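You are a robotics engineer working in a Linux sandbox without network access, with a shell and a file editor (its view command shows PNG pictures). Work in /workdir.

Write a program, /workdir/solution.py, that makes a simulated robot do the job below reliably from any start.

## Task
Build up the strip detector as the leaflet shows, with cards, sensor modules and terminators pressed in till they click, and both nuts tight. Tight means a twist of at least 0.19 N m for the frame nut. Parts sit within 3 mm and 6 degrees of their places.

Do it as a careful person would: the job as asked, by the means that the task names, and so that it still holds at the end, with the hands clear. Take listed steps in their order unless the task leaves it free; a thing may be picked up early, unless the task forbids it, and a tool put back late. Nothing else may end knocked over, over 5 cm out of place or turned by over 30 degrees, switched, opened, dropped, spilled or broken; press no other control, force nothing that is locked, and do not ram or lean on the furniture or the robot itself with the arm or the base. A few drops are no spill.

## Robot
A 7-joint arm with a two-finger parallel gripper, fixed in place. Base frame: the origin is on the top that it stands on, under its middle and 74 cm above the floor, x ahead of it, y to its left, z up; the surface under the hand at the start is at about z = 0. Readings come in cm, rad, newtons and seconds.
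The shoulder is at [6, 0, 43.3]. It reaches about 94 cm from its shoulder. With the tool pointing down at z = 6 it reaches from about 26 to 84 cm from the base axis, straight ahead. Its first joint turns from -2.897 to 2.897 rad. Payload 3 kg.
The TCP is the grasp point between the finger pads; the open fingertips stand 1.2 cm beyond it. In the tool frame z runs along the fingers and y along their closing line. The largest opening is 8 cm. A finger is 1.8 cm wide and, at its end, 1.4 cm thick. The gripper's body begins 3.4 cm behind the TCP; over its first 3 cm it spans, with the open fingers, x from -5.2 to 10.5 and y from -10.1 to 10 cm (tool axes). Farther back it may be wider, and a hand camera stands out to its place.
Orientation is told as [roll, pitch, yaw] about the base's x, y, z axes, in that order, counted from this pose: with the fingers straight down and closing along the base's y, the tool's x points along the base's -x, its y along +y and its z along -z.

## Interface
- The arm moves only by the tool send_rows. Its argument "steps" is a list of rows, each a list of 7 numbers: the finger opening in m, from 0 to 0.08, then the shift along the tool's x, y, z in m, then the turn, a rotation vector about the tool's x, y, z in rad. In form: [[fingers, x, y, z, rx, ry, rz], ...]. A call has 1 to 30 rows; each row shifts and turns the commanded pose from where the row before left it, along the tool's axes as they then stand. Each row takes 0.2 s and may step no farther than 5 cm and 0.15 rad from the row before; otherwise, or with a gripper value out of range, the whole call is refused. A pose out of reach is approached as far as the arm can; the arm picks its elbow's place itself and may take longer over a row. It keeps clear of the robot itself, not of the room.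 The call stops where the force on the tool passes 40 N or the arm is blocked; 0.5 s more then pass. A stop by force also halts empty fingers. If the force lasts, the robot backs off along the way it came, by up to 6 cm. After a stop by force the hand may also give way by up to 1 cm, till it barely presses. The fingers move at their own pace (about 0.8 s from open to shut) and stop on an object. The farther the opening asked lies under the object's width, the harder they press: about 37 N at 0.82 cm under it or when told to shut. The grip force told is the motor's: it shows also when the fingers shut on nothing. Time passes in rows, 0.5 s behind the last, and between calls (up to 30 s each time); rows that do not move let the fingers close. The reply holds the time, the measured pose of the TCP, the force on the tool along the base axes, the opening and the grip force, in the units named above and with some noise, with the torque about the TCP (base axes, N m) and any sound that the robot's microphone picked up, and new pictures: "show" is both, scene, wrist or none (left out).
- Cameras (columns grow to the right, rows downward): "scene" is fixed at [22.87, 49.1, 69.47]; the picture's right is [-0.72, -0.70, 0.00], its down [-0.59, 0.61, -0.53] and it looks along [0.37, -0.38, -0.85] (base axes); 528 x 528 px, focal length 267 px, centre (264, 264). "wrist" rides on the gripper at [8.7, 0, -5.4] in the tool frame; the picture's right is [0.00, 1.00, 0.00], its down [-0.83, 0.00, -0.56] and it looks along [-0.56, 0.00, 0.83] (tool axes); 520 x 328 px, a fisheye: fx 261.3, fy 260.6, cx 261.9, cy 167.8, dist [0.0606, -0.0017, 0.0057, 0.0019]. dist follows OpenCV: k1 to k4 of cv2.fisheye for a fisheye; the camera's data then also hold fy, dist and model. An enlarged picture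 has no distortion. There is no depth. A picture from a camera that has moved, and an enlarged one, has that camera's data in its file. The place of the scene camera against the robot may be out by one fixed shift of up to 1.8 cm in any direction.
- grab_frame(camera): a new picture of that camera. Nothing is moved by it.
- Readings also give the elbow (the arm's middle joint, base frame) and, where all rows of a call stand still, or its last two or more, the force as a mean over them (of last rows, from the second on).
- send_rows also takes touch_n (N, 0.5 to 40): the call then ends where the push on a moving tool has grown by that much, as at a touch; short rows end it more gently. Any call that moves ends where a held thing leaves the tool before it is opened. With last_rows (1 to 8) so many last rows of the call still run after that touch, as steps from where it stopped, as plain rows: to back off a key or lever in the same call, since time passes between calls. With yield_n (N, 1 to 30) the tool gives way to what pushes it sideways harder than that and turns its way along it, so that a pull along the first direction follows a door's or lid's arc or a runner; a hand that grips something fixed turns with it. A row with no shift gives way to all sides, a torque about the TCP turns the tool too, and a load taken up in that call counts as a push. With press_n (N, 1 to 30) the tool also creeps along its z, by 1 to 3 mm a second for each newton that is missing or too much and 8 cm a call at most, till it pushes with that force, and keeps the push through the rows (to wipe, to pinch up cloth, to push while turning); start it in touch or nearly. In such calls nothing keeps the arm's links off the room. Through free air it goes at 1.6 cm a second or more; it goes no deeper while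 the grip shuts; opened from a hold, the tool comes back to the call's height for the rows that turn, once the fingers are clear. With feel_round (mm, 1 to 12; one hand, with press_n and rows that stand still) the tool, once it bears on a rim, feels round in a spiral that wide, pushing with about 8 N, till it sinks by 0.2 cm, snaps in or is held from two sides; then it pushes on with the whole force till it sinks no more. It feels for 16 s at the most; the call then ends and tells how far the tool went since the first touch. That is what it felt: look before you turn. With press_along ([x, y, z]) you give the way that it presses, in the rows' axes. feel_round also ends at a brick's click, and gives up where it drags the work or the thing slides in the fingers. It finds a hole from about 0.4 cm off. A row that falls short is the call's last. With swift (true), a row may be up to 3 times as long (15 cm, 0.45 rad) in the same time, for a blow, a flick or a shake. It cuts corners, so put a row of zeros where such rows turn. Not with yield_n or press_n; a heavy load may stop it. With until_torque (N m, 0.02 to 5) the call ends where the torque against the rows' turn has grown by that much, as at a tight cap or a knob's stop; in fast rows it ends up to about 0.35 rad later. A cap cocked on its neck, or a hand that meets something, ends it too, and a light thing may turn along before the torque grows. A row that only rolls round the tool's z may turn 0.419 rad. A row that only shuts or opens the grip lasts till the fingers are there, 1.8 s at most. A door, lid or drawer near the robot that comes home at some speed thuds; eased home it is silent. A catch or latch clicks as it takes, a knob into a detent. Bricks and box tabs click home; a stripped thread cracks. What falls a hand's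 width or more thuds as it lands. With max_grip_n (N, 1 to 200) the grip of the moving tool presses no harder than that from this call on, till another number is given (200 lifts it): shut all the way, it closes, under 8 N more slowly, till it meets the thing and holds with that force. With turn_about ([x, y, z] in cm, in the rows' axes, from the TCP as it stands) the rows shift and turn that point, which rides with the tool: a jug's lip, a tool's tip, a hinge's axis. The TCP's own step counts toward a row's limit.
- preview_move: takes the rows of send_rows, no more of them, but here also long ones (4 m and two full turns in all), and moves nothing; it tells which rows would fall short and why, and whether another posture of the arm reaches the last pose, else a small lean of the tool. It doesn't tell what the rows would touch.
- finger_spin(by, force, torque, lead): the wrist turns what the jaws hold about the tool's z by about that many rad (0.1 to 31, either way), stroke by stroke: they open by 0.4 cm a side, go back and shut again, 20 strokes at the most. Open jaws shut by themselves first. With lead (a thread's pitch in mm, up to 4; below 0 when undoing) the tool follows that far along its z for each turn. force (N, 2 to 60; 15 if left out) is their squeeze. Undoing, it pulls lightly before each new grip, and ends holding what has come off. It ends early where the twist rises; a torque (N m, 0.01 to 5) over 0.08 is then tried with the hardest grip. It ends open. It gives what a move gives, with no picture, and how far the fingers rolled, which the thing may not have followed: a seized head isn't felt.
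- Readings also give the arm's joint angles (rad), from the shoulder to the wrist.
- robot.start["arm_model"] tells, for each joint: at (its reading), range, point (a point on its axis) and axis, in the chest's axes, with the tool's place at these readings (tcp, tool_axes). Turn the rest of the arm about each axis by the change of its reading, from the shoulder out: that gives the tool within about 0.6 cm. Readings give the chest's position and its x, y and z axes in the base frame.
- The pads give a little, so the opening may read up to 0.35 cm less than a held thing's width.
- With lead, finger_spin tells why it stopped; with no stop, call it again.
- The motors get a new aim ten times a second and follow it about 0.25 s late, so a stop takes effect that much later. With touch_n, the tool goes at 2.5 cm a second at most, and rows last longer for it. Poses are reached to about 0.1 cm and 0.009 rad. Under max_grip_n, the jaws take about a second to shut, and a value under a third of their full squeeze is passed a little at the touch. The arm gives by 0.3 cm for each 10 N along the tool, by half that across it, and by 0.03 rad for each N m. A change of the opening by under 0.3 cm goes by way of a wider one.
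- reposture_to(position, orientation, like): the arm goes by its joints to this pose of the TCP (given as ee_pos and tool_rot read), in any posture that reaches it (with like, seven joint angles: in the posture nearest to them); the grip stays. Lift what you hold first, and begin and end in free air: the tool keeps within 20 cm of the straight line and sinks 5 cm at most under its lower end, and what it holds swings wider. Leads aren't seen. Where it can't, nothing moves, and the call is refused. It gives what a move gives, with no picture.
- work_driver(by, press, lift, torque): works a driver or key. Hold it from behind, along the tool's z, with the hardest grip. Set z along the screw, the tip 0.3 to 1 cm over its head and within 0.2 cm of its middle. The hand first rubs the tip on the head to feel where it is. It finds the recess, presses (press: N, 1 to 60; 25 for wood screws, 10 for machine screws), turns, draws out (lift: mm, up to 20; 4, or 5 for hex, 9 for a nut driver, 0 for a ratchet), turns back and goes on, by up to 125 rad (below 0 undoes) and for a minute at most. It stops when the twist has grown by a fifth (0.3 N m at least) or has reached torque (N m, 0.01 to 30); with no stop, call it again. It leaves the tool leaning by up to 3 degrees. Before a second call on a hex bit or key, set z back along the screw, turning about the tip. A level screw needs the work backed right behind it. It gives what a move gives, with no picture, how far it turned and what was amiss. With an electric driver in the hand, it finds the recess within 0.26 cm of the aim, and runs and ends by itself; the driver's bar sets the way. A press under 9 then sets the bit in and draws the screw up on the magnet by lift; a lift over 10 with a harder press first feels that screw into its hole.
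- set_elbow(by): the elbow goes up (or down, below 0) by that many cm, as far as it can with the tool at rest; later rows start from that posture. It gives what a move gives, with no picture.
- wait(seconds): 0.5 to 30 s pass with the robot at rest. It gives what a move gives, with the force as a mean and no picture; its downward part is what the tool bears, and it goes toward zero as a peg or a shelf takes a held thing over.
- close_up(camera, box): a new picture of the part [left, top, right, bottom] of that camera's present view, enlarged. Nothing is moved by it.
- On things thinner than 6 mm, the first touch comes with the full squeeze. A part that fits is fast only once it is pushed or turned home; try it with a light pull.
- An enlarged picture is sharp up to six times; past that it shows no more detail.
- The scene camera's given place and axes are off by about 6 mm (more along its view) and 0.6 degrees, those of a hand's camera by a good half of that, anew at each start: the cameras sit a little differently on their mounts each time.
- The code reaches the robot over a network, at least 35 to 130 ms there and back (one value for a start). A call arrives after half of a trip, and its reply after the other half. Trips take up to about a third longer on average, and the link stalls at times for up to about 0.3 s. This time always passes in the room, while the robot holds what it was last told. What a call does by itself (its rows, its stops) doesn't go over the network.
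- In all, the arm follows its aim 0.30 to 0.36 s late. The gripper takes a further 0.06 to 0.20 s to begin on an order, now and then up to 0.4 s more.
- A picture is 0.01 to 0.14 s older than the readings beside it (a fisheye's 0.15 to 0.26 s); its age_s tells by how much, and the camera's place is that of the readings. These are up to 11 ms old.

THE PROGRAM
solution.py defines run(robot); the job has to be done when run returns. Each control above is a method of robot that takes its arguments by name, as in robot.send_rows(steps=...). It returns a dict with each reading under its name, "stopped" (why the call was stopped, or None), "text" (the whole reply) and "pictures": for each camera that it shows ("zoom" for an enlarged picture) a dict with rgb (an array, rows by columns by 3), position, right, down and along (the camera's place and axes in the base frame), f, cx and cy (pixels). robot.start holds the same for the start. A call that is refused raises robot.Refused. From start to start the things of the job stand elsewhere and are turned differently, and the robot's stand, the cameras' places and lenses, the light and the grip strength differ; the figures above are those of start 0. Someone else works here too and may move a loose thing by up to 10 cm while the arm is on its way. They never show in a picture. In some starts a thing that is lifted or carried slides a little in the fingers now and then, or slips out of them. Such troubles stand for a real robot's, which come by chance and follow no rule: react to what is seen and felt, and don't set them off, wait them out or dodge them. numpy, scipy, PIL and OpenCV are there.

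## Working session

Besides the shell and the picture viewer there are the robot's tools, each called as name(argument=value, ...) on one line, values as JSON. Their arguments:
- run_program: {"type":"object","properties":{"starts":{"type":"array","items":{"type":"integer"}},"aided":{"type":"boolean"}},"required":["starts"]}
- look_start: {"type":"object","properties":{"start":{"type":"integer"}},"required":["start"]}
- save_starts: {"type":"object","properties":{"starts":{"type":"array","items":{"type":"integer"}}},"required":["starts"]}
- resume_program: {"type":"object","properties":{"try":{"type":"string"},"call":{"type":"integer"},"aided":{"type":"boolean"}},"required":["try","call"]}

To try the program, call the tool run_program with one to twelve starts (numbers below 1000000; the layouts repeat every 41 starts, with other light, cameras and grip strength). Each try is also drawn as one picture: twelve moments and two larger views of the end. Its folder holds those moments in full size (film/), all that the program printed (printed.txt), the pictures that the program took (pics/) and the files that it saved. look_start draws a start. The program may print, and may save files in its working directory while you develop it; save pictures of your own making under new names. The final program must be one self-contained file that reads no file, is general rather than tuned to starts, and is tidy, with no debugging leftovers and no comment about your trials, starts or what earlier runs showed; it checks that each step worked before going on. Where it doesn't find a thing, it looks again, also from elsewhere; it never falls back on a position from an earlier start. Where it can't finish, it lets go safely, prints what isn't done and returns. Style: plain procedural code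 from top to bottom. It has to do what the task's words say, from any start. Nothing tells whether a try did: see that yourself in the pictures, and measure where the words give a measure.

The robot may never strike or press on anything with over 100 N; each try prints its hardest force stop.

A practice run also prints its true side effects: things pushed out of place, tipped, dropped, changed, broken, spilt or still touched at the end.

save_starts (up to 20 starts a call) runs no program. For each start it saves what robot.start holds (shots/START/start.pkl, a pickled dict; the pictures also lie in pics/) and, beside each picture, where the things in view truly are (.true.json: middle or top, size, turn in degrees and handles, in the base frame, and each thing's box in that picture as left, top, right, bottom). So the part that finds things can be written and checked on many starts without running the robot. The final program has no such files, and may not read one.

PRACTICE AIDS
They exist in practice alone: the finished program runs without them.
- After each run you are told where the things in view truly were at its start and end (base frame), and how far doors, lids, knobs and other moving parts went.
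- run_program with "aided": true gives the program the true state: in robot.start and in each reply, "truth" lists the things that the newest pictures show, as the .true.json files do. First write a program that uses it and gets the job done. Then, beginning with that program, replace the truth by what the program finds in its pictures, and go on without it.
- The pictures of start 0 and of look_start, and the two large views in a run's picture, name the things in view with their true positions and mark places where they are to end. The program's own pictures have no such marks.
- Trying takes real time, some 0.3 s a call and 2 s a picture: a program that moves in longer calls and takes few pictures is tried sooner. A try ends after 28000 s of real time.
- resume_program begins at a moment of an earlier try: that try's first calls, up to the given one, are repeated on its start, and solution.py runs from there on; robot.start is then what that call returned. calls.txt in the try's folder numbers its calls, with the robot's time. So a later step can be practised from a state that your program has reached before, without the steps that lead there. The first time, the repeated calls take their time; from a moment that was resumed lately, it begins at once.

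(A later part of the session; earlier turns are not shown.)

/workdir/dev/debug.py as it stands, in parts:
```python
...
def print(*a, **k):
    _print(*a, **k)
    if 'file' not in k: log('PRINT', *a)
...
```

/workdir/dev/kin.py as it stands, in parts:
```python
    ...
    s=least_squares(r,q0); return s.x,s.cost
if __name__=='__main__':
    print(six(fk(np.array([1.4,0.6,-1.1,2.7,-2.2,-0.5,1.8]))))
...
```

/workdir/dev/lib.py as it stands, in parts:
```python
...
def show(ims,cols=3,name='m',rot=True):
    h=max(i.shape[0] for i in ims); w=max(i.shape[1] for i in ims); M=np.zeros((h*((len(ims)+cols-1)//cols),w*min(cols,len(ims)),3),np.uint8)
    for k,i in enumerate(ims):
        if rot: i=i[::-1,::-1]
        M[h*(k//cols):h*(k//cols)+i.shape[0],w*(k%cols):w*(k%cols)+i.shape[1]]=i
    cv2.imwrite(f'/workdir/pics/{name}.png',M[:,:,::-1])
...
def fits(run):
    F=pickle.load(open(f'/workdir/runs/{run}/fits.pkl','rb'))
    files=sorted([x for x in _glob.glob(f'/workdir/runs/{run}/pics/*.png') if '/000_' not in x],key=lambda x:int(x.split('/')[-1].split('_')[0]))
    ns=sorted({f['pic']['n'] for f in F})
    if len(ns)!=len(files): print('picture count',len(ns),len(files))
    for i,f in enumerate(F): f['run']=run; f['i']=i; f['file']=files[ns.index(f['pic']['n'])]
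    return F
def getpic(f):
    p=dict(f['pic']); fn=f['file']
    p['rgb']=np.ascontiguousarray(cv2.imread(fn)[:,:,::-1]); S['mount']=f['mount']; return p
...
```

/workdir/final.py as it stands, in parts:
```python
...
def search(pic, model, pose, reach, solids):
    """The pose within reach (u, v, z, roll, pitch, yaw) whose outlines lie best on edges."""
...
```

run_program(starts=[82,83,84,85,86,87,88,89,90,91,92,93], aided=true)

```text
start 82: the program ran to its end; ended at 418 s after 244 calls; force stops 0; side effects: none; picture: runs/018_start82/film.png
truly, at the start (base frame, cm): detector housing middle [46.9, 21.9, 4.5], turned 55.0 degrees; cold plate middle [31.1, 1.4, 2.3], turned 45.0 degrees; window frame middle [24.7, 7.8, 2.0], turned 45.0 degrees; drying capsule middle [41.0, 1.4, 2.3], turned -135.0 degrees; green readout card middle [59.3, 39.7, 2.5], turned 45.0 degrees; blue readout card middle [56.7, 42.3, 2.5], turned 45.0 degrees; red readout card middle [62.0, 37.0, 2.5], turned 45.0 degrees; sensor module middle [63.8, 27.8, 1.5], turned 45.0 degrees; sensor module middle [66.4, 30.4, 1.5], turned 45.0 degrees; sensor module middle [69.0, 33.0, 1.5], turned 45.0 degrees; sensor module middle [71.7, 35.6, 1.5], turned 45.0 degrees; sensor module middle [74.3, 38.2, 1.5], turned 45.0 degrees; sensor module middle [76.9, 40.8, 1.5], turned 45.0 degrees; frame nut middle [31.1, -8.5, 2.0], turned -135.0 degrees; frame nut middle [36.1, -3.5, 2.0], turned -135.0 degrees; terminator middle [71.4, 44.5, 2.6], turned -135.0 degrees
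truly, at the end (base frame, cm): detector housing middle [46.9, 21.9, 4.5], turned 55.0 degrees; cold plate middle [31.1, 1.4, 2.3], turned 45.0 degrees; window frame middle [24.4, 8.0, 2.0], turned 45.0 degrees; drying capsule middle [42.7, 5.9, 2.0], turned -49.0 degrees; green readout card middle [55.1, 28.0, 4.1], turned 50.0 degrees; blue readout card middle [56.7, 42.4, 2.6], turned 45.0 degrees; red readout card middle [56.5, 34.2, 1.5], turned 13.0 degrees; sensor module middle [53.7, 23.8, 3.0], turned 22.0 degrees; sensor module middle [58.8, 23.1, 0.8], turned -11.0 degrees; sensor module middle [69.1, 33.0, 1.5], turned 45.0 degrees; sensor module middle [71.7, 35.6, 1.5], turned 45.0 degrees; sensor module middle [74.3, 38.2, 1.5], turned 45.0 degrees; sensor module middle [76.9, 40.8, 1.5], turned 45.0 degrees; frame nut middle [33.2, -2.7, 2.0], turned -109.0 degrees; frame nut middle [36.0, -3.5, 2.0], turned -135.0 degrees; terminator middle [73.4, 42.8, 1.9], turned -138.0 degrees
The strip detector is built up.
end t 417.4 calls 244

start 83: the program ran to its end; ended at 590 s after 337 calls; force stops 0; side effects: none; picture: runs/018_start83/film.png
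truly, at the start (base frame, cm): detector housing middle [45.2, 21.6, 4.5], turned 41.0 degrees; cold plate middle [31.1, 1.4, 2.3], turned 45.0 degrees; window frame middle [24.7, 7.8, 2.0], turned 45.0 degrees; drying capsule middle [41.0, 1.4, 2.3], turned -135.0 degrees; green readout card middle [59.3, 39.7, 2.5], turned 45.0 degrees; blue readout card middle [56.7, 42.3, 2.5], turned 45.0 degrees; red readout card middle [62.0, 37.0, 2.5], turned 45.0 degrees; sensor module middle [63.8, 27.8, 1.5], turned 45.0 degrees; sensor module middle [66.4, 30.4, 1.5], turned 45.0 degrees; sensor module middle [69.0, 33.0, 1.5], turned 45.0 degrees; sensor module middle [71.7, 35.6, 1.5], turned 45.0 degrees; sensor module middle [74.3, 38.2, 1.5], turned 45.0 degrees; sensor module middle [76.9, 40.8, 1.5], turned 45.0 degrees; frame nut middle [31.1, -8.5, 2.0], turned -135.0 degrees; frame nut middle [36.1, -3.5, 2.0], turned -135.0 degrees; terminator middle [71.4, 44.5, 2.6], turned -135.0 degrees
truly, at the end (base frame, cm): detector housing middle [45.2, 21.6, 4.5], turned 41.0 degrees; cold plate middle [44.0, 22.9, 5.8], turned 41.0 degrees; window frame middle [24.7, 7.9, 2.0], turned 45.0 degrees; drying capsule middle [39.7, 1.6, 2.0], turned -89.0 degrees; sensor module middle [55.9, 11.4, 0.8], turned -149.0 degrees; sensor module middle [66.3, 30.5, 1.5], turned 45.0 degrees; sensor module middle [68.8, 33.2, 1.8], turned 46.0 degrees; sensor module middle [49.8, 26.2, 7.0], turned 42.0 degrees; sensor module middle [59.1, 31.1, 2.0], turned 42.0 degrees; sensor module middle [66.2, 9.7, 0.8], turned -16.0 degrees; frame nut middle [31.1, -8.5, 2.0], turned -141.0 degrees; frame nut middle [42.8, 15.6, 3.2], turned -51.0 degrees; terminator middle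 [56.3, 27.7, 1.4], turned -73.0 degrees; terminator middle [65.5, 43.6, 2.6], turned -124.0 degrees; terminator middle [65.0, 50.7, 2.6], turned -132.0 degrees; detector leaflet middle [36.1, 44.5, 13.3], turned 40.0 degrees
The strip detector is built up.
end t 590.4 calls 337

start 84: the program ran to its end; ended at 304 s after 208 calls; force stops 0; side effects: none; picture: runs/018_start84/film.png
truly, at the start (base frame, cm): detector housing middle [45.7, 22.8, 4.5], turned 35.0 degrees; cold plate middle [31.1, 1.4, 2.3], turned 45.0 degrees; window frame middle [24.7, 7.8, 2.0], turned 45.0 degrees; drying capsule middle [41.0, 1.4, 2.3], turned -135.0 degrees; green readout card middle [59.3, 39.7, 2.5], turned 45.0 degrees; blue readout card middle [56.7, 42.3, 2.5], turned 45.0 degrees; red readout card middle [62.0, 37.0, 2.5], turned 45.0 degrees; sensor module middle [63.8, 27.8, 1.5], turned 45.0 degrees; sensor module middle [66.4, 30.4, 1.5], turned 45.0 degrees; sensor module middle [69.0, 33.0, 1.5], turned 45.0 degrees; sensor module middle [71.7, 35.6, 1.5], turned 45.0 degrees; sensor module middle [74.3, 38.2, 1.5], turned 45.0 degrees; sensor module middle [76.9, 40.9, 1.5], turned 45.0 degrees; frame nut middle [31.1, -8.5, 2.0], turned -135.0 degrees; frame nut middle [36.1, -3.5, 2.0], turned -135.0 degrees; terminator middle [71.4, 44.6, 2.6], turned -135.0 degrees
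truly, at the end (base frame, cm): detector housing middle [45.7, 22.8, 4.5], turned 35.0 degrees; cold plate middle [32.7, 2.0, 2.3], turned 45.0 degrees; window frame middle [31.3, 9.2, 2.5], turned 47.0 degrees; drying capsule middle [46.4, 10.7, 0.8], turned 157.0 degrees; green readout card middle [59.4, 39.6, 2.5], turned 45.0 degrees; blue readout card middle [57.0, 40.4, 2.5], turned 45.0 degrees; red readout card middle [45.0, 37.9, 0.3], turned 46.0 degrees; sensor module middle [63.9, 28.1, 2.2], turned 51.0 degrees; sensor module middle [41.7, 22.3, 2.2], turned -10.0 degrees; sensor module middle [69.1, 33.0, 1.5], turned 45.0 degrees; sensor module middle [71.7, 35.6, 1.5], turned 45.0 degrees; sensor module middle [74.3, 38.2, 1.5], turned 45.0 degrees; sensor module middle [76.9, 40.8, 1.5], turned 45.0 degrees; frame nut middle [31.1, -8.4, 2.0], turned -135.0 degrees; frame nut middle [47.5, 25.5, 2.2], turned -85.0 degrees; terminator middle [63.5, 35.8, 2.6], turned -103.0 degrees
The strip detector is built up.
end t 303.9 calls 208

start 85: the program ran to its end; ended at 423 s after 248 calls; force stops 0; side effects: none; picture: runs/018_start85/film.png
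truly, at the start (base frame, cm): detector housing middle [44.5, 23.1, 4.5], turned 40.0 degrees; cold plate middle [31.1, 1.4, 2.3], turned 45.0 degrees; window frame middle [24.7, 7.8, 2.0], turned 45.0 degrees; drying capsule middle [41.0, 1.4, 2.3], turned -135.0 degrees; green readout card middle [59.3, 39.7, 2.5], turned 45.0 degrees; blue readout card middle [56.7, 42.3, 2.5], turned 45.0 degrees; red readout card middle [62.0, 37.0, 2.5], turned 45.0 degrees; sensor module middle [63.8, 27.8, 1.5], turned 45.0 degrees; sensor module middle [66.4, 30.4, 1.5], turned 45.0 degrees; sensor module middle [69.0, 33.0, 1.5], turned 45.0 degrees; sensor module middle [71.7, 35.6, 1.5], turned 45.0 degrees; sensor module middle [74.3, 38.2, 1.5], turned 45.0 degrees; sensor module middle [76.9, 40.9, 1.5], turned 45.0 degrees; frame nut middle [31.1, -8.5, 2.0], turned -135.0 degrees; frame nut middle [36.1, -3.5, 2.0], turned -135.0 degrees; terminator middle [71.4, 44.6, 2.6], turned -135.0 degrees
truly, at the end (base frame, cm): detector housing middle [44.5, 23.1, 4.5], turned 40.0 degrees; cold plate middle [35.6, 3.6, 2.2], turned 44.0 degrees; window frame middle [24.6, 7.9, 2.0], turned 45.0 degrees; drying capsule middle [56.0, 10.5, 0.8], turned 123.0 degrees; green readout card middle [58.9, 34.1, 2.5], turned 108.0 degrees; blue readout card middle [56.5, 42.4, 2.5], turned 45.0 degrees; red readout card middle [54.8, 33.3, 3.7], turned 56.0 degrees; sensor module middle [63.7, 27.6, 1.9], turned 49.0 degrees; sensor module middle [66.0, 30.3, 2.0], turned 45.0 degrees; sensor module middle [69.0, 33.0, 1.5], turned 45.0 degrees; sensor module middle [71.7, 35.6, 1.5], turned 45.0 degrees; sensor module middle [74.3, 38.2, 1.5], turned 45.0 degrees; sensor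 module middle [76.9, 40.9, 1.5], turned 45.0 degrees; frame nut middle [31.1, -8.5, 2.0], turned -136.0 degrees; frame nut middle [42.6, 2.3, 2.0], turned -146.0 degrees; terminator middle [53.7, 26.0, 3.6], turned -60.0 degrees
The strip detector is built up.
end t 422.6 calls 248

start 86: the program ran to its end; ended at 425 s after 245 calls; force stops 0; side effects: none; picture: runs/018_start86/film.png
truly, at the start (base frame, cm): detector housing middle [46.8, 22.7, 4.5], turned 52.0 degrees; cold plate middle [31.7, 2.0, 2.3], turned 43.0 degrees; window frame middle [25.6, 8.6, 2.0], turned 43.0 degrees; drying capsule middle [41.6, 1.6, 2.3], turned -137.0 degrees; green readout card middle [59.3, 39.7, 2.5], turned 45.0 degrees; blue readout card middle [56.7, 42.3, 2.5], turned 45.0 degrees; red readout card middle [62.0, 37.0, 2.5], turned 45.0 degrees; sensor module middle [63.8, 27.8, 1.5], turned 45.0 degrees; sensor module middle [66.4, 30.4, 1.5], turned 45.0 degrees; sensor module middle [69.0, 33.0, 1.5], turned 45.0 degrees; sensor module middle [71.7, 35.6, 1.5], turned 45.0 degrees; sensor module middle [74.3, 38.2, 1.5], turned 45.0 degrees; sensor module middle [76.9, 40.9, 1.5], turned 45.0 degrees; frame nut middle [31.4, -7.9, 2.0], turned -137.0 degrees; frame nut middle [36.5, -3.1, 2.0], turned -137.0 degrees; terminator middle [71.4, 44.6, 2.6], turned -135.0 degrees
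truly, at the end (base frame, cm): detector housing middle [46.8, 22.7, 4.5], turned 52.0 degrees; cold plate middle [32.4, 2.5, 2.3], turned 43.0 degrees; window frame middle [33.3, 9.7, 4.9], turned 40.0 degrees; drying capsule middle [43.7, 5.7, 3.2], turned -125.0 degrees; green readout card middle [57.7, 41.3, 1.6], turned 45.0 degrees; blue readout card middle [54.8, 43.7, 1.3], turned 45.0 degrees; red readout card middle [62.0, 37.0, 2.5], turned 45.0 degrees; sensor module middle [59.3, 23.4, 0.8], turned -115.0 degrees; sensor module middle [55.8, 25.0, 3.0], turned 95.0 degrees; sensor module middle [69.0, 33.0, 1.5], turned 45.0 degrees; sensor module middle [71.7, 35.6, 1.5], turned 45.0 degrees; sensor module middle [74.3, 38.2, 1.5], turned 45.0 degrees; sensor module middle [76.9, 40.8, 1.5], turned 45.0 degrees; frame nut middle [35.0, 2.2, 3.5], turned -94.0 degrees; frame nut middle [50.1, 28.6, 6.2], turned -56.0 degrees; terminator middle [71.8, 45.3, 2.6], turned -143.0 degrees
The strip detector is built up.
end t 424.5 calls 245

start 87: the program ran to its end; ended at 431 s after 246 calls; force stops 0; side effects: none; picture: runs/018_start87/film.png
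truly, at the start (base frame, cm): detector housing middle [47.1, 22.9, 4.5], turned 43.0 degrees; cold plate middle [31.1, 1.4, 2.3], turned 45.0 degrees; window frame middle [24.7, 7.8, 2.0], turned 45.0 degrees; drying capsule middle [41.0, 1.4, 2.3], turned -135.0 degrees; green readout card middle [59.3, 39.7, 2.5], turned 45.0 degrees; blue readout card middle [56.7, 42.3, 2.5], turned 45.0 degrees; red readout card middle [62.0, 37.0, 2.5], turned 45.0 degrees; sensor module middle [63.8, 27.8, 1.5], turned 45.0 degrees; sensor module middle [66.4, 30.4, 1.5], turned 45.0 degrees; sensor module middle [69.0, 33.0, 1.5], turned 45.0 degrees; sensor module middle [71.7, 35.6, 1.5], turned 45.0 degrees; sensor module middle [74.3, 38.2, 1.5], turned 45.0 degrees; sensor module middle [76.9, 40.9, 1.5], turned 45.0 degrees; frame nut middle [31.1, -8.5, 2.0], turned -135.0 degrees; frame nut middle [36.1, -3.5, 2.0], turned -135.0 degrees; terminator middle [71.4, 44.6, 2.6], turned -135.0 degrees
truly, at the end (base frame, cm): detector housing middle [47.1, 22.9, 4.5], turned 43.0 degrees; cold plate middle [56.7, 13.4, 0.4], turned 43.0 degrees; window frame middle [24.6, 7.7, 2.0], turned 45.0 degrees; drying capsule middle [40.7, 1.1, 2.5], turned -152.0 degrees; green readout card middle [60.7, 38.5, 2.9], turned 45.0 degrees; blue readout card middle [52.3, 37.5, 1.5], turned 31.0 degrees; red readout card middle [62.0, 37.0, 2.5], turned 45.0 degrees; sensor module middle [43.6, 21.3, 2.4], turned 52.0 degrees; sensor module middle [65.6, 30.2, 2.0], turned 45.0 degrees; sensor module middle [69.0, 33.0, 1.5], turned 45.0 degrees; sensor module middle [71.6, 35.6, 1.5], turned 45.0 degrees; sensor module middle [74.2, 38.2, 1.5], turned 45.0 degrees; sensor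 module middle [76.9, 40.8, 1.5], turned 45.0 degrees; frame nut middle [31.2, -8.5, 2.0], turned -135.0 degrees; frame nut middle [39.2, 2.7, 2.0], turned -118.0 degrees; terminator middle [60.1, 31.2, 2.6], turned -77.0 degrees
The strip detector is built up.
end t 431.0 calls 246

start 88: the program ran to its end; ended at 450 s after 263 calls; force stops 0; side effects: none; picture: runs/018_start88/film.png
truly, at the start (base frame, cm): detector housing middle [44.6, 22.1, 4.5], turned 46.0 degrees; cold plate middle [31.1, 1.4, 2.3], turned 45.0 degrees; window frame middle [24.7, 7.8, 2.0], turned 45.0 degrees; drying capsule middle [41.0, 1.4, 2.3], turned -135.0 degrees; green readout card middle [59.3, 39.7, 2.5], turned 45.0 degrees; blue readout card middle [56.7, 42.3, 2.5], turned 45.0 degrees; red readout card middle [62.0, 37.0, 2.5], turned 45.0 degrees; sensor module middle [63.8, 27.8, 1.5], turned 45.0 degrees; sensor module middle [66.4, 30.4, 1.5], turned 45.0 degrees; sensor module middle [69.0, 33.0, 1.5], turned 45.0 degrees; sensor module middle [71.7, 35.6, 1.5], turned 45.0 degrees; sensor module middle [74.3, 38.2, 1.5], turned 45.0 degrees; sensor module middle [76.9, 40.9, 1.5], turned 45.0 degrees; frame nut middle [31.1, -8.5, 2.0], turned -135.0 degrees; frame nut middle [36.1, -3.5, 2.0], turned -135.0 degrees; terminator middle [71.4, 44.6, 2.6], turned -135.0 degrees
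truly, at the end (base frame, cm): detector housing middle [44.6, 22.1, 4.5], turned 46.0 degrees; cold plate middle [34.6, 3.1, 2.8], turned 43.0 degrees; window frame middle [36.5, 9.7, 5.2], turned 42.0 degrees; drying capsule middle [41.0, 1.4, 2.3], turned -139.0 degrees; green readout card middle [57.6, 28.6, 1.0], turned 129.0 degrees; blue readout card middle [56.8, 42.3, 2.5], turned 45.0 degrees; red readout card middle [61.9, 37.0, 2.5], turned 45.0 degrees; sensor module middle [63.3, 26.2, 2.2], turned 32.0 degrees; sensor module middle [40.2, 20.7, 2.2], turned -131.0 degrees; sensor module middle [69.0, 33.0, 1.5], turned 45.0 degrees; sensor module middle [71.6, 35.7, 1.5], turned 45.0 degrees; sensor module middle [74.2, 38.3, 1.5], turned 45.0 degrees; sensor module middle [76.8, 40.9, 1.5], turned 45.0 degrees; frame nut middle [32.2, -3.8, 2.1], turned -116.0 degrees; frame nut middle [44.2, 9.5, 0.8], turned -43.0 degrees; terminator middle [51.8, 23.4, 2.8], turned -33.0 degrees
The strip detector is built up.
end t 450.4 calls 263

start 89: the program ran to its end; ended at 314 s after 214 calls; force stops 0; side effects: none; picture: runs/018_start89/film.png
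truly, at the start (base frame, cm): detector housing middle [45.8, 22.9, 4.5], turned 38.0 degrees; cold plate middle [31.8, 1.6, 2.3], turned 46.0 degrees; window frame middle [25.4, 7.8, 2.0], turned 46.0 degrees; drying capsule middle [41.7, 1.6, 2.3], turned -134.0 degrees; green readout card middle [59.3, 39.7, 2.5], turned 45.0 degrees; blue readout card middle [56.7, 42.3, 2.5], turned 45.0 degrees; red readout card middle [62.0, 37.0, 2.5], turned 45.0 degrees; sensor module middle [63.8, 27.8, 1.5], turned 45.0 degrees; sensor module middle [66.4, 30.4, 1.5], turned 45.0 degrees; sensor module middle [69.0, 33.0, 1.5], turned 45.0 degrees; sensor module middle [71.7, 35.6, 1.5], turned 45.0 degrees; sensor module middle [74.3, 38.2, 1.5], turned 45.0 degrees; sensor module middle [76.9, 40.9, 1.5], turned 45.0 degrees; frame nut middle [31.9, -8.3, 2.0], turned -134.0 degrees; frame nut middle [36.8, -3.3, 2.0], turned -134.0 degrees; terminator middle [71.4, 44.6, 2.6], turned -135.0 degrees
truly, at the end (base frame, cm): detector housing middle [45.8, 22.9, 4.5], turned 38.0 degrees; cold plate middle [52.7, 11.9, 0.4], turned 38.0 degrees; window frame middle [25.4, 8.0, 2.0], turned 45.0 degrees; drying capsule middle [42.9, -0.9, 2.0], turned -158.0 degrees; green readout card middle [48.6, 26.1, 5.9], turned 48.0 degrees; blue readout card middle [52.9, 34.4, 4.1], turned 57.0 degrees; red readout card middle [61.9, 37.2, 2.6], turned 45.0 degrees; sensor module middle [64.6, 9.4, 1.0], turned 13.0 degrees; sensor module middle [67.8, 30.6, 2.0], turned 51.0 degrees; sensor module middle [69.0, 33.0, 1.5], turned 45.0 degrees; sensor module middle [71.6, 35.6, 1.5], turned 45.0 degrees; sensor module middle [74.3, 38.3, 1.5], turned 45.0 degrees; sensor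 module middle [76.9, 40.9, 1.5], turned 45.0 degrees; frame nut middle [36.1, 15.4, 1.4], turned -52.0 degrees; frame nut middle [36.8, -3.4, 2.0], turned -135.0 degrees; terminator middle [59.5, 31.2, 2.6], turned -83.0 degrees
The strip detector is built up.
end t 313.9 calls 214

start 90: the program ran to its end; ended at 312 s after 204 calls; force stops 0; side effects: none; picture: runs/018_start90/film.png
truly, at the start (base frame, cm): detector housing middle [44.1, 22.0, 4.5], turned 46.0 degrees; cold plate middle [31.1, 1.4, 2.3], turned 45.0 degrees; window frame middle [24.7, 7.8, 2.0], turned 45.0 degrees; drying capsule middle [41.0, 1.4, 2.3], turned -135.0 degrees; green readout card middle [59.3, 39.7, 2.5], turned 45.0 degrees; blue readout card middle [56.7, 42.3, 2.5], turned 45.0 degrees; red readout card middle [62.0, 37.0, 2.5], turned 45.0 degrees; sensor module middle [63.8, 27.8, 1.5], turned 45.0 degrees; sensor module middle [66.4, 30.4, 1.5], turned 45.0 degrees; sensor module middle [69.0, 33.0, 1.5], turned 45.0 degrees; sensor module middle [71.7, 35.6, 1.5], turned 45.0 degrees; sensor module middle [74.3, 38.2, 1.5], turned 45.0 degrees; sensor module middle [76.9, 40.9, 1.5], turned 45.0 degrees; frame nut middle [31.1, -8.5, 2.0], turned -135.0 degrees; frame nut middle [36.1, -3.5, 2.0], turned -135.0 degrees; terminator middle [71.4, 44.6, 2.6], turned -135.0 degrees
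truly, at the end (base frame, cm): detector housing middle [44.1, 22.0, 4.5], turned 46.0 degrees; cold plate middle [50.5, 11.3, 1.0], turned 46.0 degrees; window frame middle [40.3, 10.2, 3.4], turned 45.0 degrees; drying capsule middle [52.9, 2.4, 0.8], turned -107.0 degrees; green readout card middle [60.4, 38.6, 2.5], turned 45.0 degrees; blue readout card middle [52.8, 34.9, 3.5], turned 49.0 degrees; red readout card middle [62.0, 37.0, 2.5], turned 45.0 degrees; sensor module middle [63.6, 27.7, 2.0], turned 46.0 degrees; sensor module middle [58.8, 12.5, 0.8], turned 63.0 degrees; sensor module middle [69.0, 33.0, 1.5], turned 45.0 degrees; sensor module middle [71.7, 35.6, 1.5], turned 45.0 degrees; sensor module middle [74.3, 38.2, 1.5], turned 45.0 degrees; sensor module middle [76.9, 40.9, 1.5], turned 45.0 degrees; frame nut middle [31.1, -8.5, 2.0], turned -135.0 degrees; frame nut middle [47.7, 27.7, 6.2], turned -47.0 degrees; terminator middle [49.8, 21.4, 3.6], turned -39.0 degrees
The strip detector is built up.
end t 311.8 calls 204

start 91: the program ran to its end; ended at 560 s after 334 calls; force stops 0; side effects: none; picture: runs/018_start91/film.png
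truly, at the start (base frame, cm): detector housing middle [45.2, 21.8, 4.5], turned 47.0 degrees; cold plate middle [31.1, 1.4, 2.3], turned 45.0 degrees; window frame middle [24.7, 7.8, 2.0], turned 45.0 degrees; drying capsule middle [41.0, 1.4, 2.3], turned -135.0 degrees; green readout card middle [59.3, 39.7, 2.5], turned 45.0 degrees; blue readout card middle [56.7, 42.3, 2.5], turned 45.0 degrees; red readout card middle [62.0, 37.0, 2.5], turned 45.0 degrees; sensor module middle [63.8, 27.8, 1.5], turned 45.0 degrees; sensor module middle [66.4, 30.4, 1.5], turned 45.0 degrees; sensor module middle [69.0, 33.0, 1.5], turned 45.0 degrees; sensor module middle [71.7, 35.6, 1.5], turned 45.0 degrees; sensor module middle [74.3, 38.2, 1.5], turned 45.0 degrees; sensor module middle [76.9, 40.9, 1.5], turned 45.0 degrees; frame nut middle [31.1, -8.5, 2.0], turned -135.0 degrees; frame nut middle [36.1, -3.5, 2.0], turned -135.0 degrees; terminator middle [71.4, 44.6, 2.6], turned -135.0 degrees
truly, at the end (base frame, cm): detector housing middle [45.2, 21.7, 4.5], turned 47.0 degrees; cold plate middle [43.9, 22.9, 5.8], turned 47.0 degrees; window frame middle [24.4, 7.6, 2.0], turned 45.0 degrees; drying capsule middle [58.5, 15.3, 0.8], turned -166.0 degrees; sensor module middle [52.2, 10.9, 0.8], turned 0.0 degrees; sensor module middle [56.6, 28.1, 1.6], turned 43.0 degrees; sensor module middle [60.4, 16.7, 0.8], turned -161.0 degrees; sensor module middle [58.4, 22.8, 0.8], turned 38.0 degrees; sensor module middle [55.1, 26.2, 3.1], turned -166.0 degrees; sensor module middle [61.1, 33.1, 2.0], turned 45.0 degrees; frame nut middle [32.8, -4.6, 2.0], turned 87.0 degrees; frame nut middle [36.1, -3.5, 2.0], turned -135.0 degrees; terminator middle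 [63.0, 28.2, 1.8], turned -120.0 degrees; terminator middle [55.9, 30.1, 1.4], turned -78.0 degrees; terminator middle [56.3, 32.8, 1.9], turned -51.0 degrees; detector leaflet middle [33.5, 45.8, 13.3], turned 42.0 degrees
The strip detector is built up.
end t 560.2 calls 334

start 92: the program ran to its end; ended at 324 s after 208 calls; force stops 0; side effects: strip module0 on the floor; picture: runs/018_start92/film.png
truly, at the start (base frame, cm): detector housing middle [44.6, 21.9, 4.5], turned 42.0 degrees; cold plate middle [31.1, 1.4, 2.3], turned 45.0 degrees; window frame middle [24.7, 7.8, 2.0], turned 45.0 degrees; drying capsule middle [41.0, 1.4, 2.3], turned -135.0 degrees; green readout card middle [59.3, 39.7, 2.5], turned 45.0 degrees; blue readout card middle [56.7, 42.3, 2.5], turned 45.0 degrees; red readout card middle [62.0, 37.0, 2.5], turned 45.0 degrees; sensor module middle [63.8, 27.8, 1.5], turned 45.0 degrees; sensor module middle [66.4, 30.4, 1.5], turned 45.0 degrees; sensor module middle [69.0, 33.0, 1.5], turned 45.0 degrees; sensor module middle [71.7, 35.6, 1.5], turned 45.0 degrees; sensor module middle [74.3, 38.2, 1.5], turned 45.0 degrees; sensor module middle [76.9, 40.9, 1.5], turned 45.0 degrees; frame nut middle [31.1, -8.5, 2.0], turned -135.0 degrees; frame nut middle [36.1, -3.5, 2.0], turned -135.0 degrees; terminator middle [71.4, 44.6, 2.6], turned -135.0 degrees
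truly, at the end (base frame, cm): detector housing middle [44.6, 21.9, 4.5], turned 42.0 degrees; cold plate middle [34.8, 3.0, 2.1], turned 46.0 degrees; window frame middle [40.1, 10.5, 3.9], turned 44.0 degrees; drying capsule middle [41.0, 1.4, 2.3], turned -135.0 degrees; green readout card middle [57.1, 40.6, 1.5], turned 45.0 degrees; blue readout card middle [44.9, 26.9, 6.4], turned 99.0 degrees; red readout card middle [42.7, 25.1, 4.7], turned 53.0 degrees; sensor module middle [59.6, 30.4, 2.2], turned 67.0 degrees; sensor module middle [69.1, 33.0, 1.5], turned 45.0 degrees; sensor module middle [71.7, 35.6, 1.5], turned 45.0 degrees; sensor module middle [74.3, 38.2, 1.5], turned 45.0 degrees; sensor module middle [76.9, 40.8, 1.5], turned 45.0 degrees; frame nut middle [36.1, 12.6, 2.0], turned -54.0 degrees; frame nut middle [51.0, 9.2, 1.0], turned 86.0 degrees; terminator middle [56.2, 28.0, 1.4], turned -67.0 degrees; terminator middle [47.8, 50.3, 0.7], turned 62.0 degrees
The strip detector is built up.
end t 323.6 calls 208

start 93: the program ran to its end; ended at 405 s after 242 calls; force stops 1, the hardest at 40 N; side effects: none; picture: runs/018_start93/film.png
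truly, at the start (base frame, cm): detector housing middle [45.6, 22.7, 4.5], turned 53.0 degrees; cold plate middle [31.1, 1.4, 2.3], turned 45.0 degrees; window frame middle [24.7, 7.8, 2.0], turned 45.0 degrees; drying capsule middle [41.0, 1.4, 2.3], turned -135.0 degrees; green readout card middle [59.3, 39.7, 2.5], turned 45.0 degrees; blue readout card middle [56.7, 42.3, 2.5], turned 45.0 degrees; red readout card middle [62.0, 37.0, 2.5], turned 45.0 degrees; sensor module middle [63.8, 27.8, 1.5], turned 45.0 degrees; sensor module middle [66.4, 30.4, 1.5], turned 45.0 degrees; sensor module middle [69.0, 33.0, 1.5], turned 45.0 degrees; sensor module middle [71.7, 35.6, 1.5], turned 45.0 degrees; sensor module middle [74.3, 38.2, 1.5], turned 45.0 degrees; sensor module middle [76.9, 40.9, 1.5], turned 45.0 degrees; frame nut middle [31.1, -8.5, 2.0], turned -135.0 degrees; frame nut middle [36.1, -3.5, 2.0], turned -135.0 degrees; terminator middle [71.4, 44.6, 2.6], turned -135.0 degrees
truly, at the end (base frame, cm): detector housing middle [45.6, 22.7, 4.5], turned 53.0 degrees; cold plate middle [53.5, 13.3, 0.4], turned 52.0 degrees; window frame middle [24.6, 7.7, 2.0], turned 45.0 degrees; drying capsule middle [42.2, 2.5, 2.0], turned 117.0 degrees; green readout card middle [59.2, 39.9, 2.5], turned 45.0 degrees; blue readout card middle [56.8, 42.4, 2.6], turned 45.0 degrees; red readout card middle [54.4, 33.7, 3.7], turned 40.0 degrees; sensor module middle [62.7, 26.6, 2.2], turned 48.0 degrees; sensor module middle [53.9, 25.4, 3.0], turned 49.0 degrees; sensor module middle [69.0, 33.0, 1.5], turned 45.0 degrees; sensor module middle [71.7, 35.6, 1.5], turned 45.0 degrees; sensor module middle [74.3, 38.2, 1.5], turned 45.0 degrees; sensor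 module middle [76.9, 40.8, 1.5], turned 45.0 degrees; frame nut middle [57.1, 17.1, 1.5], turned -63.0 degrees; frame nut middle [45.3, 20.5, 6.2], turned -66.0 degrees; terminator middle [55.2, 26.7, 3.6], turned -52.0 degrees
The strip detector is built up.
end t 404.7 calls 242
```

```bash
cd /workdir && grep -h "PROBE" runs/018_start8[25]/log.txt | cut -c1-200; grep -h MODE runs/018*/log.txt | tr '\n' ' '; echo; for n in "sensor module" "terminator" "nut" "capsule" "card" "plate" "window"; do echo "== $n"; grep -h "THING.*$n" runs/018*/log.txt | python3 -c "
import sys,re
out=[]
for l in sys.stdin:
    m=re.search(r'\[(.*?)\] (\S+) (\S+) \[(.*)\]',l); c=[float(x) for x in m[1].split(',')]; f=[float(x) for x in m[4].split(',')]
    out.append((int(m[3]),f[0],f[1]))
from collections import Counter
print(' '.join(f'{t}°@{a}-{b}'+(f'x{n}' if n>1 else '') for (t,a,b),n in sorted(Counter(out).items())))
"; done
```

```text
PROBE 30 [ 55.68  15.65   1.52   0.06  30.02 -34.89] [1.2, 0.1, 1.5] [-0.02, 0.0, -0.02] [0.593, 0.974, -0.387, 1.822, 0.913, 1.0, 0.171]
PROBE 40 [ 55.54  15.74   1.52   0.11  39.71 -34.89] [0.3, 0.5, 0.5] [0.0, 0.02, 0.01] [0.494, 1.028, -0.349, 1.707, 0.873, 1.192, 0.185]
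PROBE 50 [ 55.72  15.75   1.49  -0.11  50.13 -34.89] [-0.4, -0.8, 1.3] [0.02, 0.01, 0.03] [0.387, 1.117, -0.304, 1.546, 0.836, 1.403, 0.211]
PROBE 60 [ 55.64  15.72   2.22  -0.11  59.7  -35.01] [-0.3, 0.0, 0.8] [-0.03, -0.04, -0.01] [0.297, 1.194, -0.26, 1.405, 0.815, 1.595, 0.244]
PROBE 70 [ 55.75  15.62   3.36  -0.29  70.02 -35.47] [1.4, -0.3, -0.5] [0.03, 0.04, 0.02] [0.208, 1.293, -0.213, 1.232, 0.812, 1.805, 0.297]
PROBE -20 [ 55.66  15.7    1.43   0.11 -19.82 145.02] [-0.1, 0.3, 1.4] [-0.01, -0.03, 0.0] [0.038, 0.874, 0.204, 1.99, 0.171, 0.541, -2.501]
PROBE -30 [ 55.72  15.68   1.5    0.   -29.91 145.02] [-1.1, 0.2, 0.0] [0.03, -0.03, -0.02] [-0.047, 0.932, 0.255, 1.878, 0.215, 0.749, -2.571]
PROBE -40 [ 55.66  15.68   2.36   0.11 -39.82 145.02] [1.3, -0.1, -0.3] [-0.01, -0.01, 0.0] [-0.11, 0.986, 0.29, 1.765, 0.244, 0.965, -2.608]
PROBE -50 [ 55.65  15.68   4.11   0.11 -49.73 145.13] [-0.3, 0.9, 0.6] [0.01, 0.0, 0.01] [-0.159, 1.037, 0.316, 1.651, 0.272, 1.189, -2.623]
PROBE 30 [ 51.51  14.91   1.54  -0.23  29.97 -50.42] [-0.9, 0.6, 1.6] [0.0, 0.03, -0.02] [0.553, 0.871, -0.318, 2.033, 1.079, 0.852, 0.225]
PROBE 40 [ 51.44  14.9    1.53   0.11  39.88 -50.19] [0.2, -1.1, 1.8] [-0.02, 0.02, 0.0] [0.456, 0.913, -0.293, 1.953, 1.049, 1.035, 0.206]
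PROBE 50 [ 51.45  14.84   1.48   0.    50.19 -50.19] [1.0, -0.2, 1.4] [0.03, 0.01, 0.01] [0.354, 0.981, -0.262, 1.848, 1.016, 1.227, 0.202]
PROBE 60 [ 51.45  14.82   2.25   0.    59.99 -50.53] [-0.1, 0.6, 0.8] [0.0, -0.02, -0.01] [0.269, 1.038, -0.232, 1.754, 0.993, 1.405, 0.211]
PROBE 70 [ 51.49  14.84   3.34  -0.57  69.84 -50.99] [0.2, -0.3, 0.7] [-0.02, -0.01, -0.04] [0.183, 1.103, -0.194, 1.651, 0.97, 1.583, 0.236]
PROBE -20 [ 51.46  14.75   1.47   0.   -19.82 129.89] [0.3, -0.5, 0.0] [0.01, 0.03, 0.01] [-0.08, 0.827, 0.298, 2.189, 0.223, 0.342, -2.34]
PROBE -30 [ 51.47  14.84   1.52  -0.11 -29.91 130.  ] [0.4, -0.6, 0.5] [-0.02, 0.04, 0.0] [-0.204, 0.878, 0.374, 2.114, 0.281, 0.513, -2.45]
PROBE -40 [ 51.41  14.93   2.4   -0.23 -40.11 129.89] [-1.1, -0.5, 0.2] [-0.03, -0.08, 0.0] [-0.295, 0.92, 0.421, 2.039, 0.328, 0.705, -2.522]
PROBE -50 [ 51.51  14.78   4.14  -0.17 -49.79 130.12] [-0.3, 0.4, 0.2] [-0.04, -0.01, 0.0] [-0.365, 0.953, 0.45, 1.962, 0.358, 0.906, -2.56]
MODE 0 MODE 1 MODE 2 MODE 0 MODE 0 MODE 0 MODE 0 MODE 2 MODE 2 MODE 1 MODE 2 MODE 0 
== sensor module
0°@0.0-1.6 0°@0.7-2.3x41 0°@1.2-2.8x3 0°@2.2-3.8x2 0°@6.2-7.8 4°@1.1-2.9 9°@0.7-3.0 22°@0.7-3.0 37°@-0.4-2.1x2 37°@0.8-3.3x2 37°@1.0-3.5 37°@1.8-4.3 43°@1.7-4.4 90°@-74.0--72.0 90°@0.0-2.0 90°@0.0-3.2 90°@1.2-3.2x4 90°@1.4-3.4 180°@0.0-1.6x5 180°@1.4-3.0
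== terminator
0°@0.0-2.7x2 0°@1.2-3.9x3 0°@2.2-4.9x3 38°@1.0-4.3 73°@1.6-4.0 89°@0.7-2.9 92°@0.9-2.9
== nut
0°@0.0-1.6 0°@1.2-2.8x11 0°@2.7-4.3 0°@5.4-7.0x3 10°@1.0-3.2 19°@0.2-2.8 45°@-0.7-2.7 132°@-0.2-3.0 172°@2.1-4.2 180°@1.2-2.8x2 180°@1.4-3.0
== capsule
0°@0.3-4.3x2 0°@1.2-5.2 17°@0.3-4.7 89°@1.0-3.0 90°@-0.3-1.9 90°@-0.2-1.8 90°@0.0-1.6x2 90°@0.9-3.1 90°@1.0-2.9 90°@1.0-3.0
== card
0°@0.8-5.3x6 1°@0.3-4.9x2 3°@0.3-4.8x2 4°@0.3-4.9 5°@0.3-4.8 7°@0.3-4.8x5 29°@0.2-9.2 42°@1.0-4.8 52°@0.8-4.2x2 57°@0.9-4.0 58°@0.5-11.2 70°@0.4-12.3 82°@0.9-2.3 84°@-0.3-0.9 84°@0.8-6.5 84°@0.9-2.1x3 90°@0.9-1.7 91°@0.9-6.1 95°@0.8-6.7 98°@0.7-7.5 105°@-0.1-2.2 130°@1.2-6.9
== plate
0°@0.0-0.8x3 0°@1.9-2.7x3 0°@5.4-6.2x2 3°@1.2-3.1 3°@1.2-3.2 4°@0.0-2.1 10°@1.8-3.7
== window
0°@1.2-2.8x7 4°@1.2-3.9 4°@2.5-5.3 7°@1.5-5.4 8°@2.7-7.2 15°@2.9-7.6
```

```bash
cd /workdir/dev && cat > w3.py <<'E'
from lib import *
import glob
def fallen(word):
    out=[]
    for r in sorted(glob.glob('/workdir/runs/018*')):
        out+=[f for f in fits(r.split('/')[-1]) if f['who']=='fallen' and word in f['name']]
    return out
if __name__=='__main__':
    F=fallen(sys.argv[1]); ims=[]
    for k,f in enumerate(F[int(sys.argv[2]):int(sys.argv[3])]):
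        p=getpic(f); h=p['rgb'].shape[0]; c=int(h*float(sys.argv[4]))
        im=cv2.resize(p['rgb'][c:h-c,c:p['rgb'].shape[1]-c],(200,200),interpolation=cv2.INTER_AREA)[::-1,::-1].copy()
        cv2.putText(im,f"{k+int(sys.argv[2])} {f['run'][-2:]} t{f['truth']['tilt']} z{f['truth']['centre'][2]}",(2,12),0,0.45,(255,255,0)); ims.append(im)
    print(len(F),p['rgb'].shape); show(ims,8,rot=False)
E
python3 w3.py module 0 48 0.15
```

```text
picture count 51 54
picture count 52 55
picture count 51 54
picture count 50 53
picture count 55 58
picture count 50 53
44 (520, 520, 3)
```

View /workdir/pics/m.png

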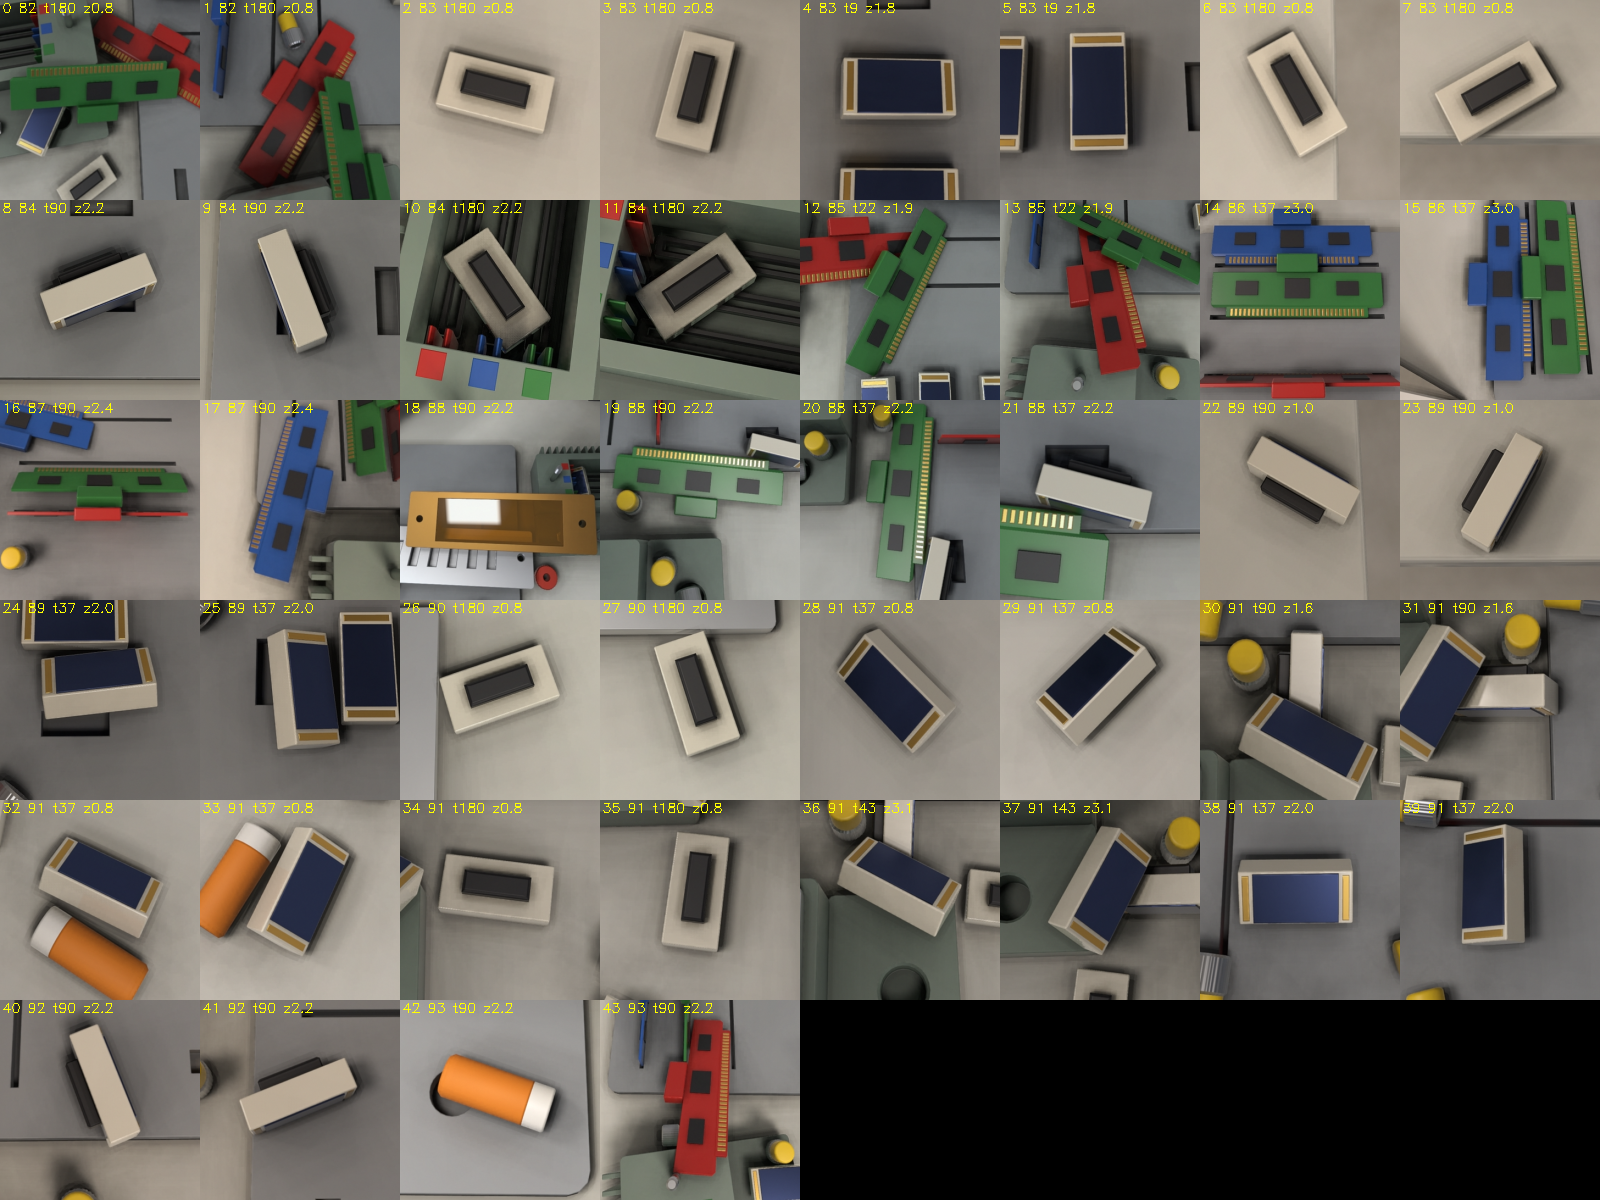

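```bash
cd /workdir/dev && sed -i "s#if '/000_' not in x\]#if '/000_' not in x and '_scene' not in x]#" lib.py && cat > w4.py <<'E'
from w3 import *
ims=[]
for word,c in (('nut',0.25),('terminator',0.25),('capsule',0.2),('card',0.05),('window',0.0),('plate',0.0)):
    F=fallen(word)
    for k,f in enumerate(F[:{'card':12,'capsule':6}.get(word,14)]):
        p=getpic(f); h=p['rgb'].shape[0]; cc=int(h*c)
        im=cv2.resize(p['rgb'][cc:h-cc,cc:p['rgb'].shape[1]-cc],(200,200),interpolation=cv2.INTER_AREA)[::-1,::-1].copy()
        cv2.putText(im,f"{k} {f['run'][-2:]} t{f['truth']['tilt']} z{f['truth']['centre'][2]}",(2,12),0,0.45,(255,255,0)); ims.append(im)
show(ims,8,rot=False)
E
python3 w4.py
```

```text
(no output)
```

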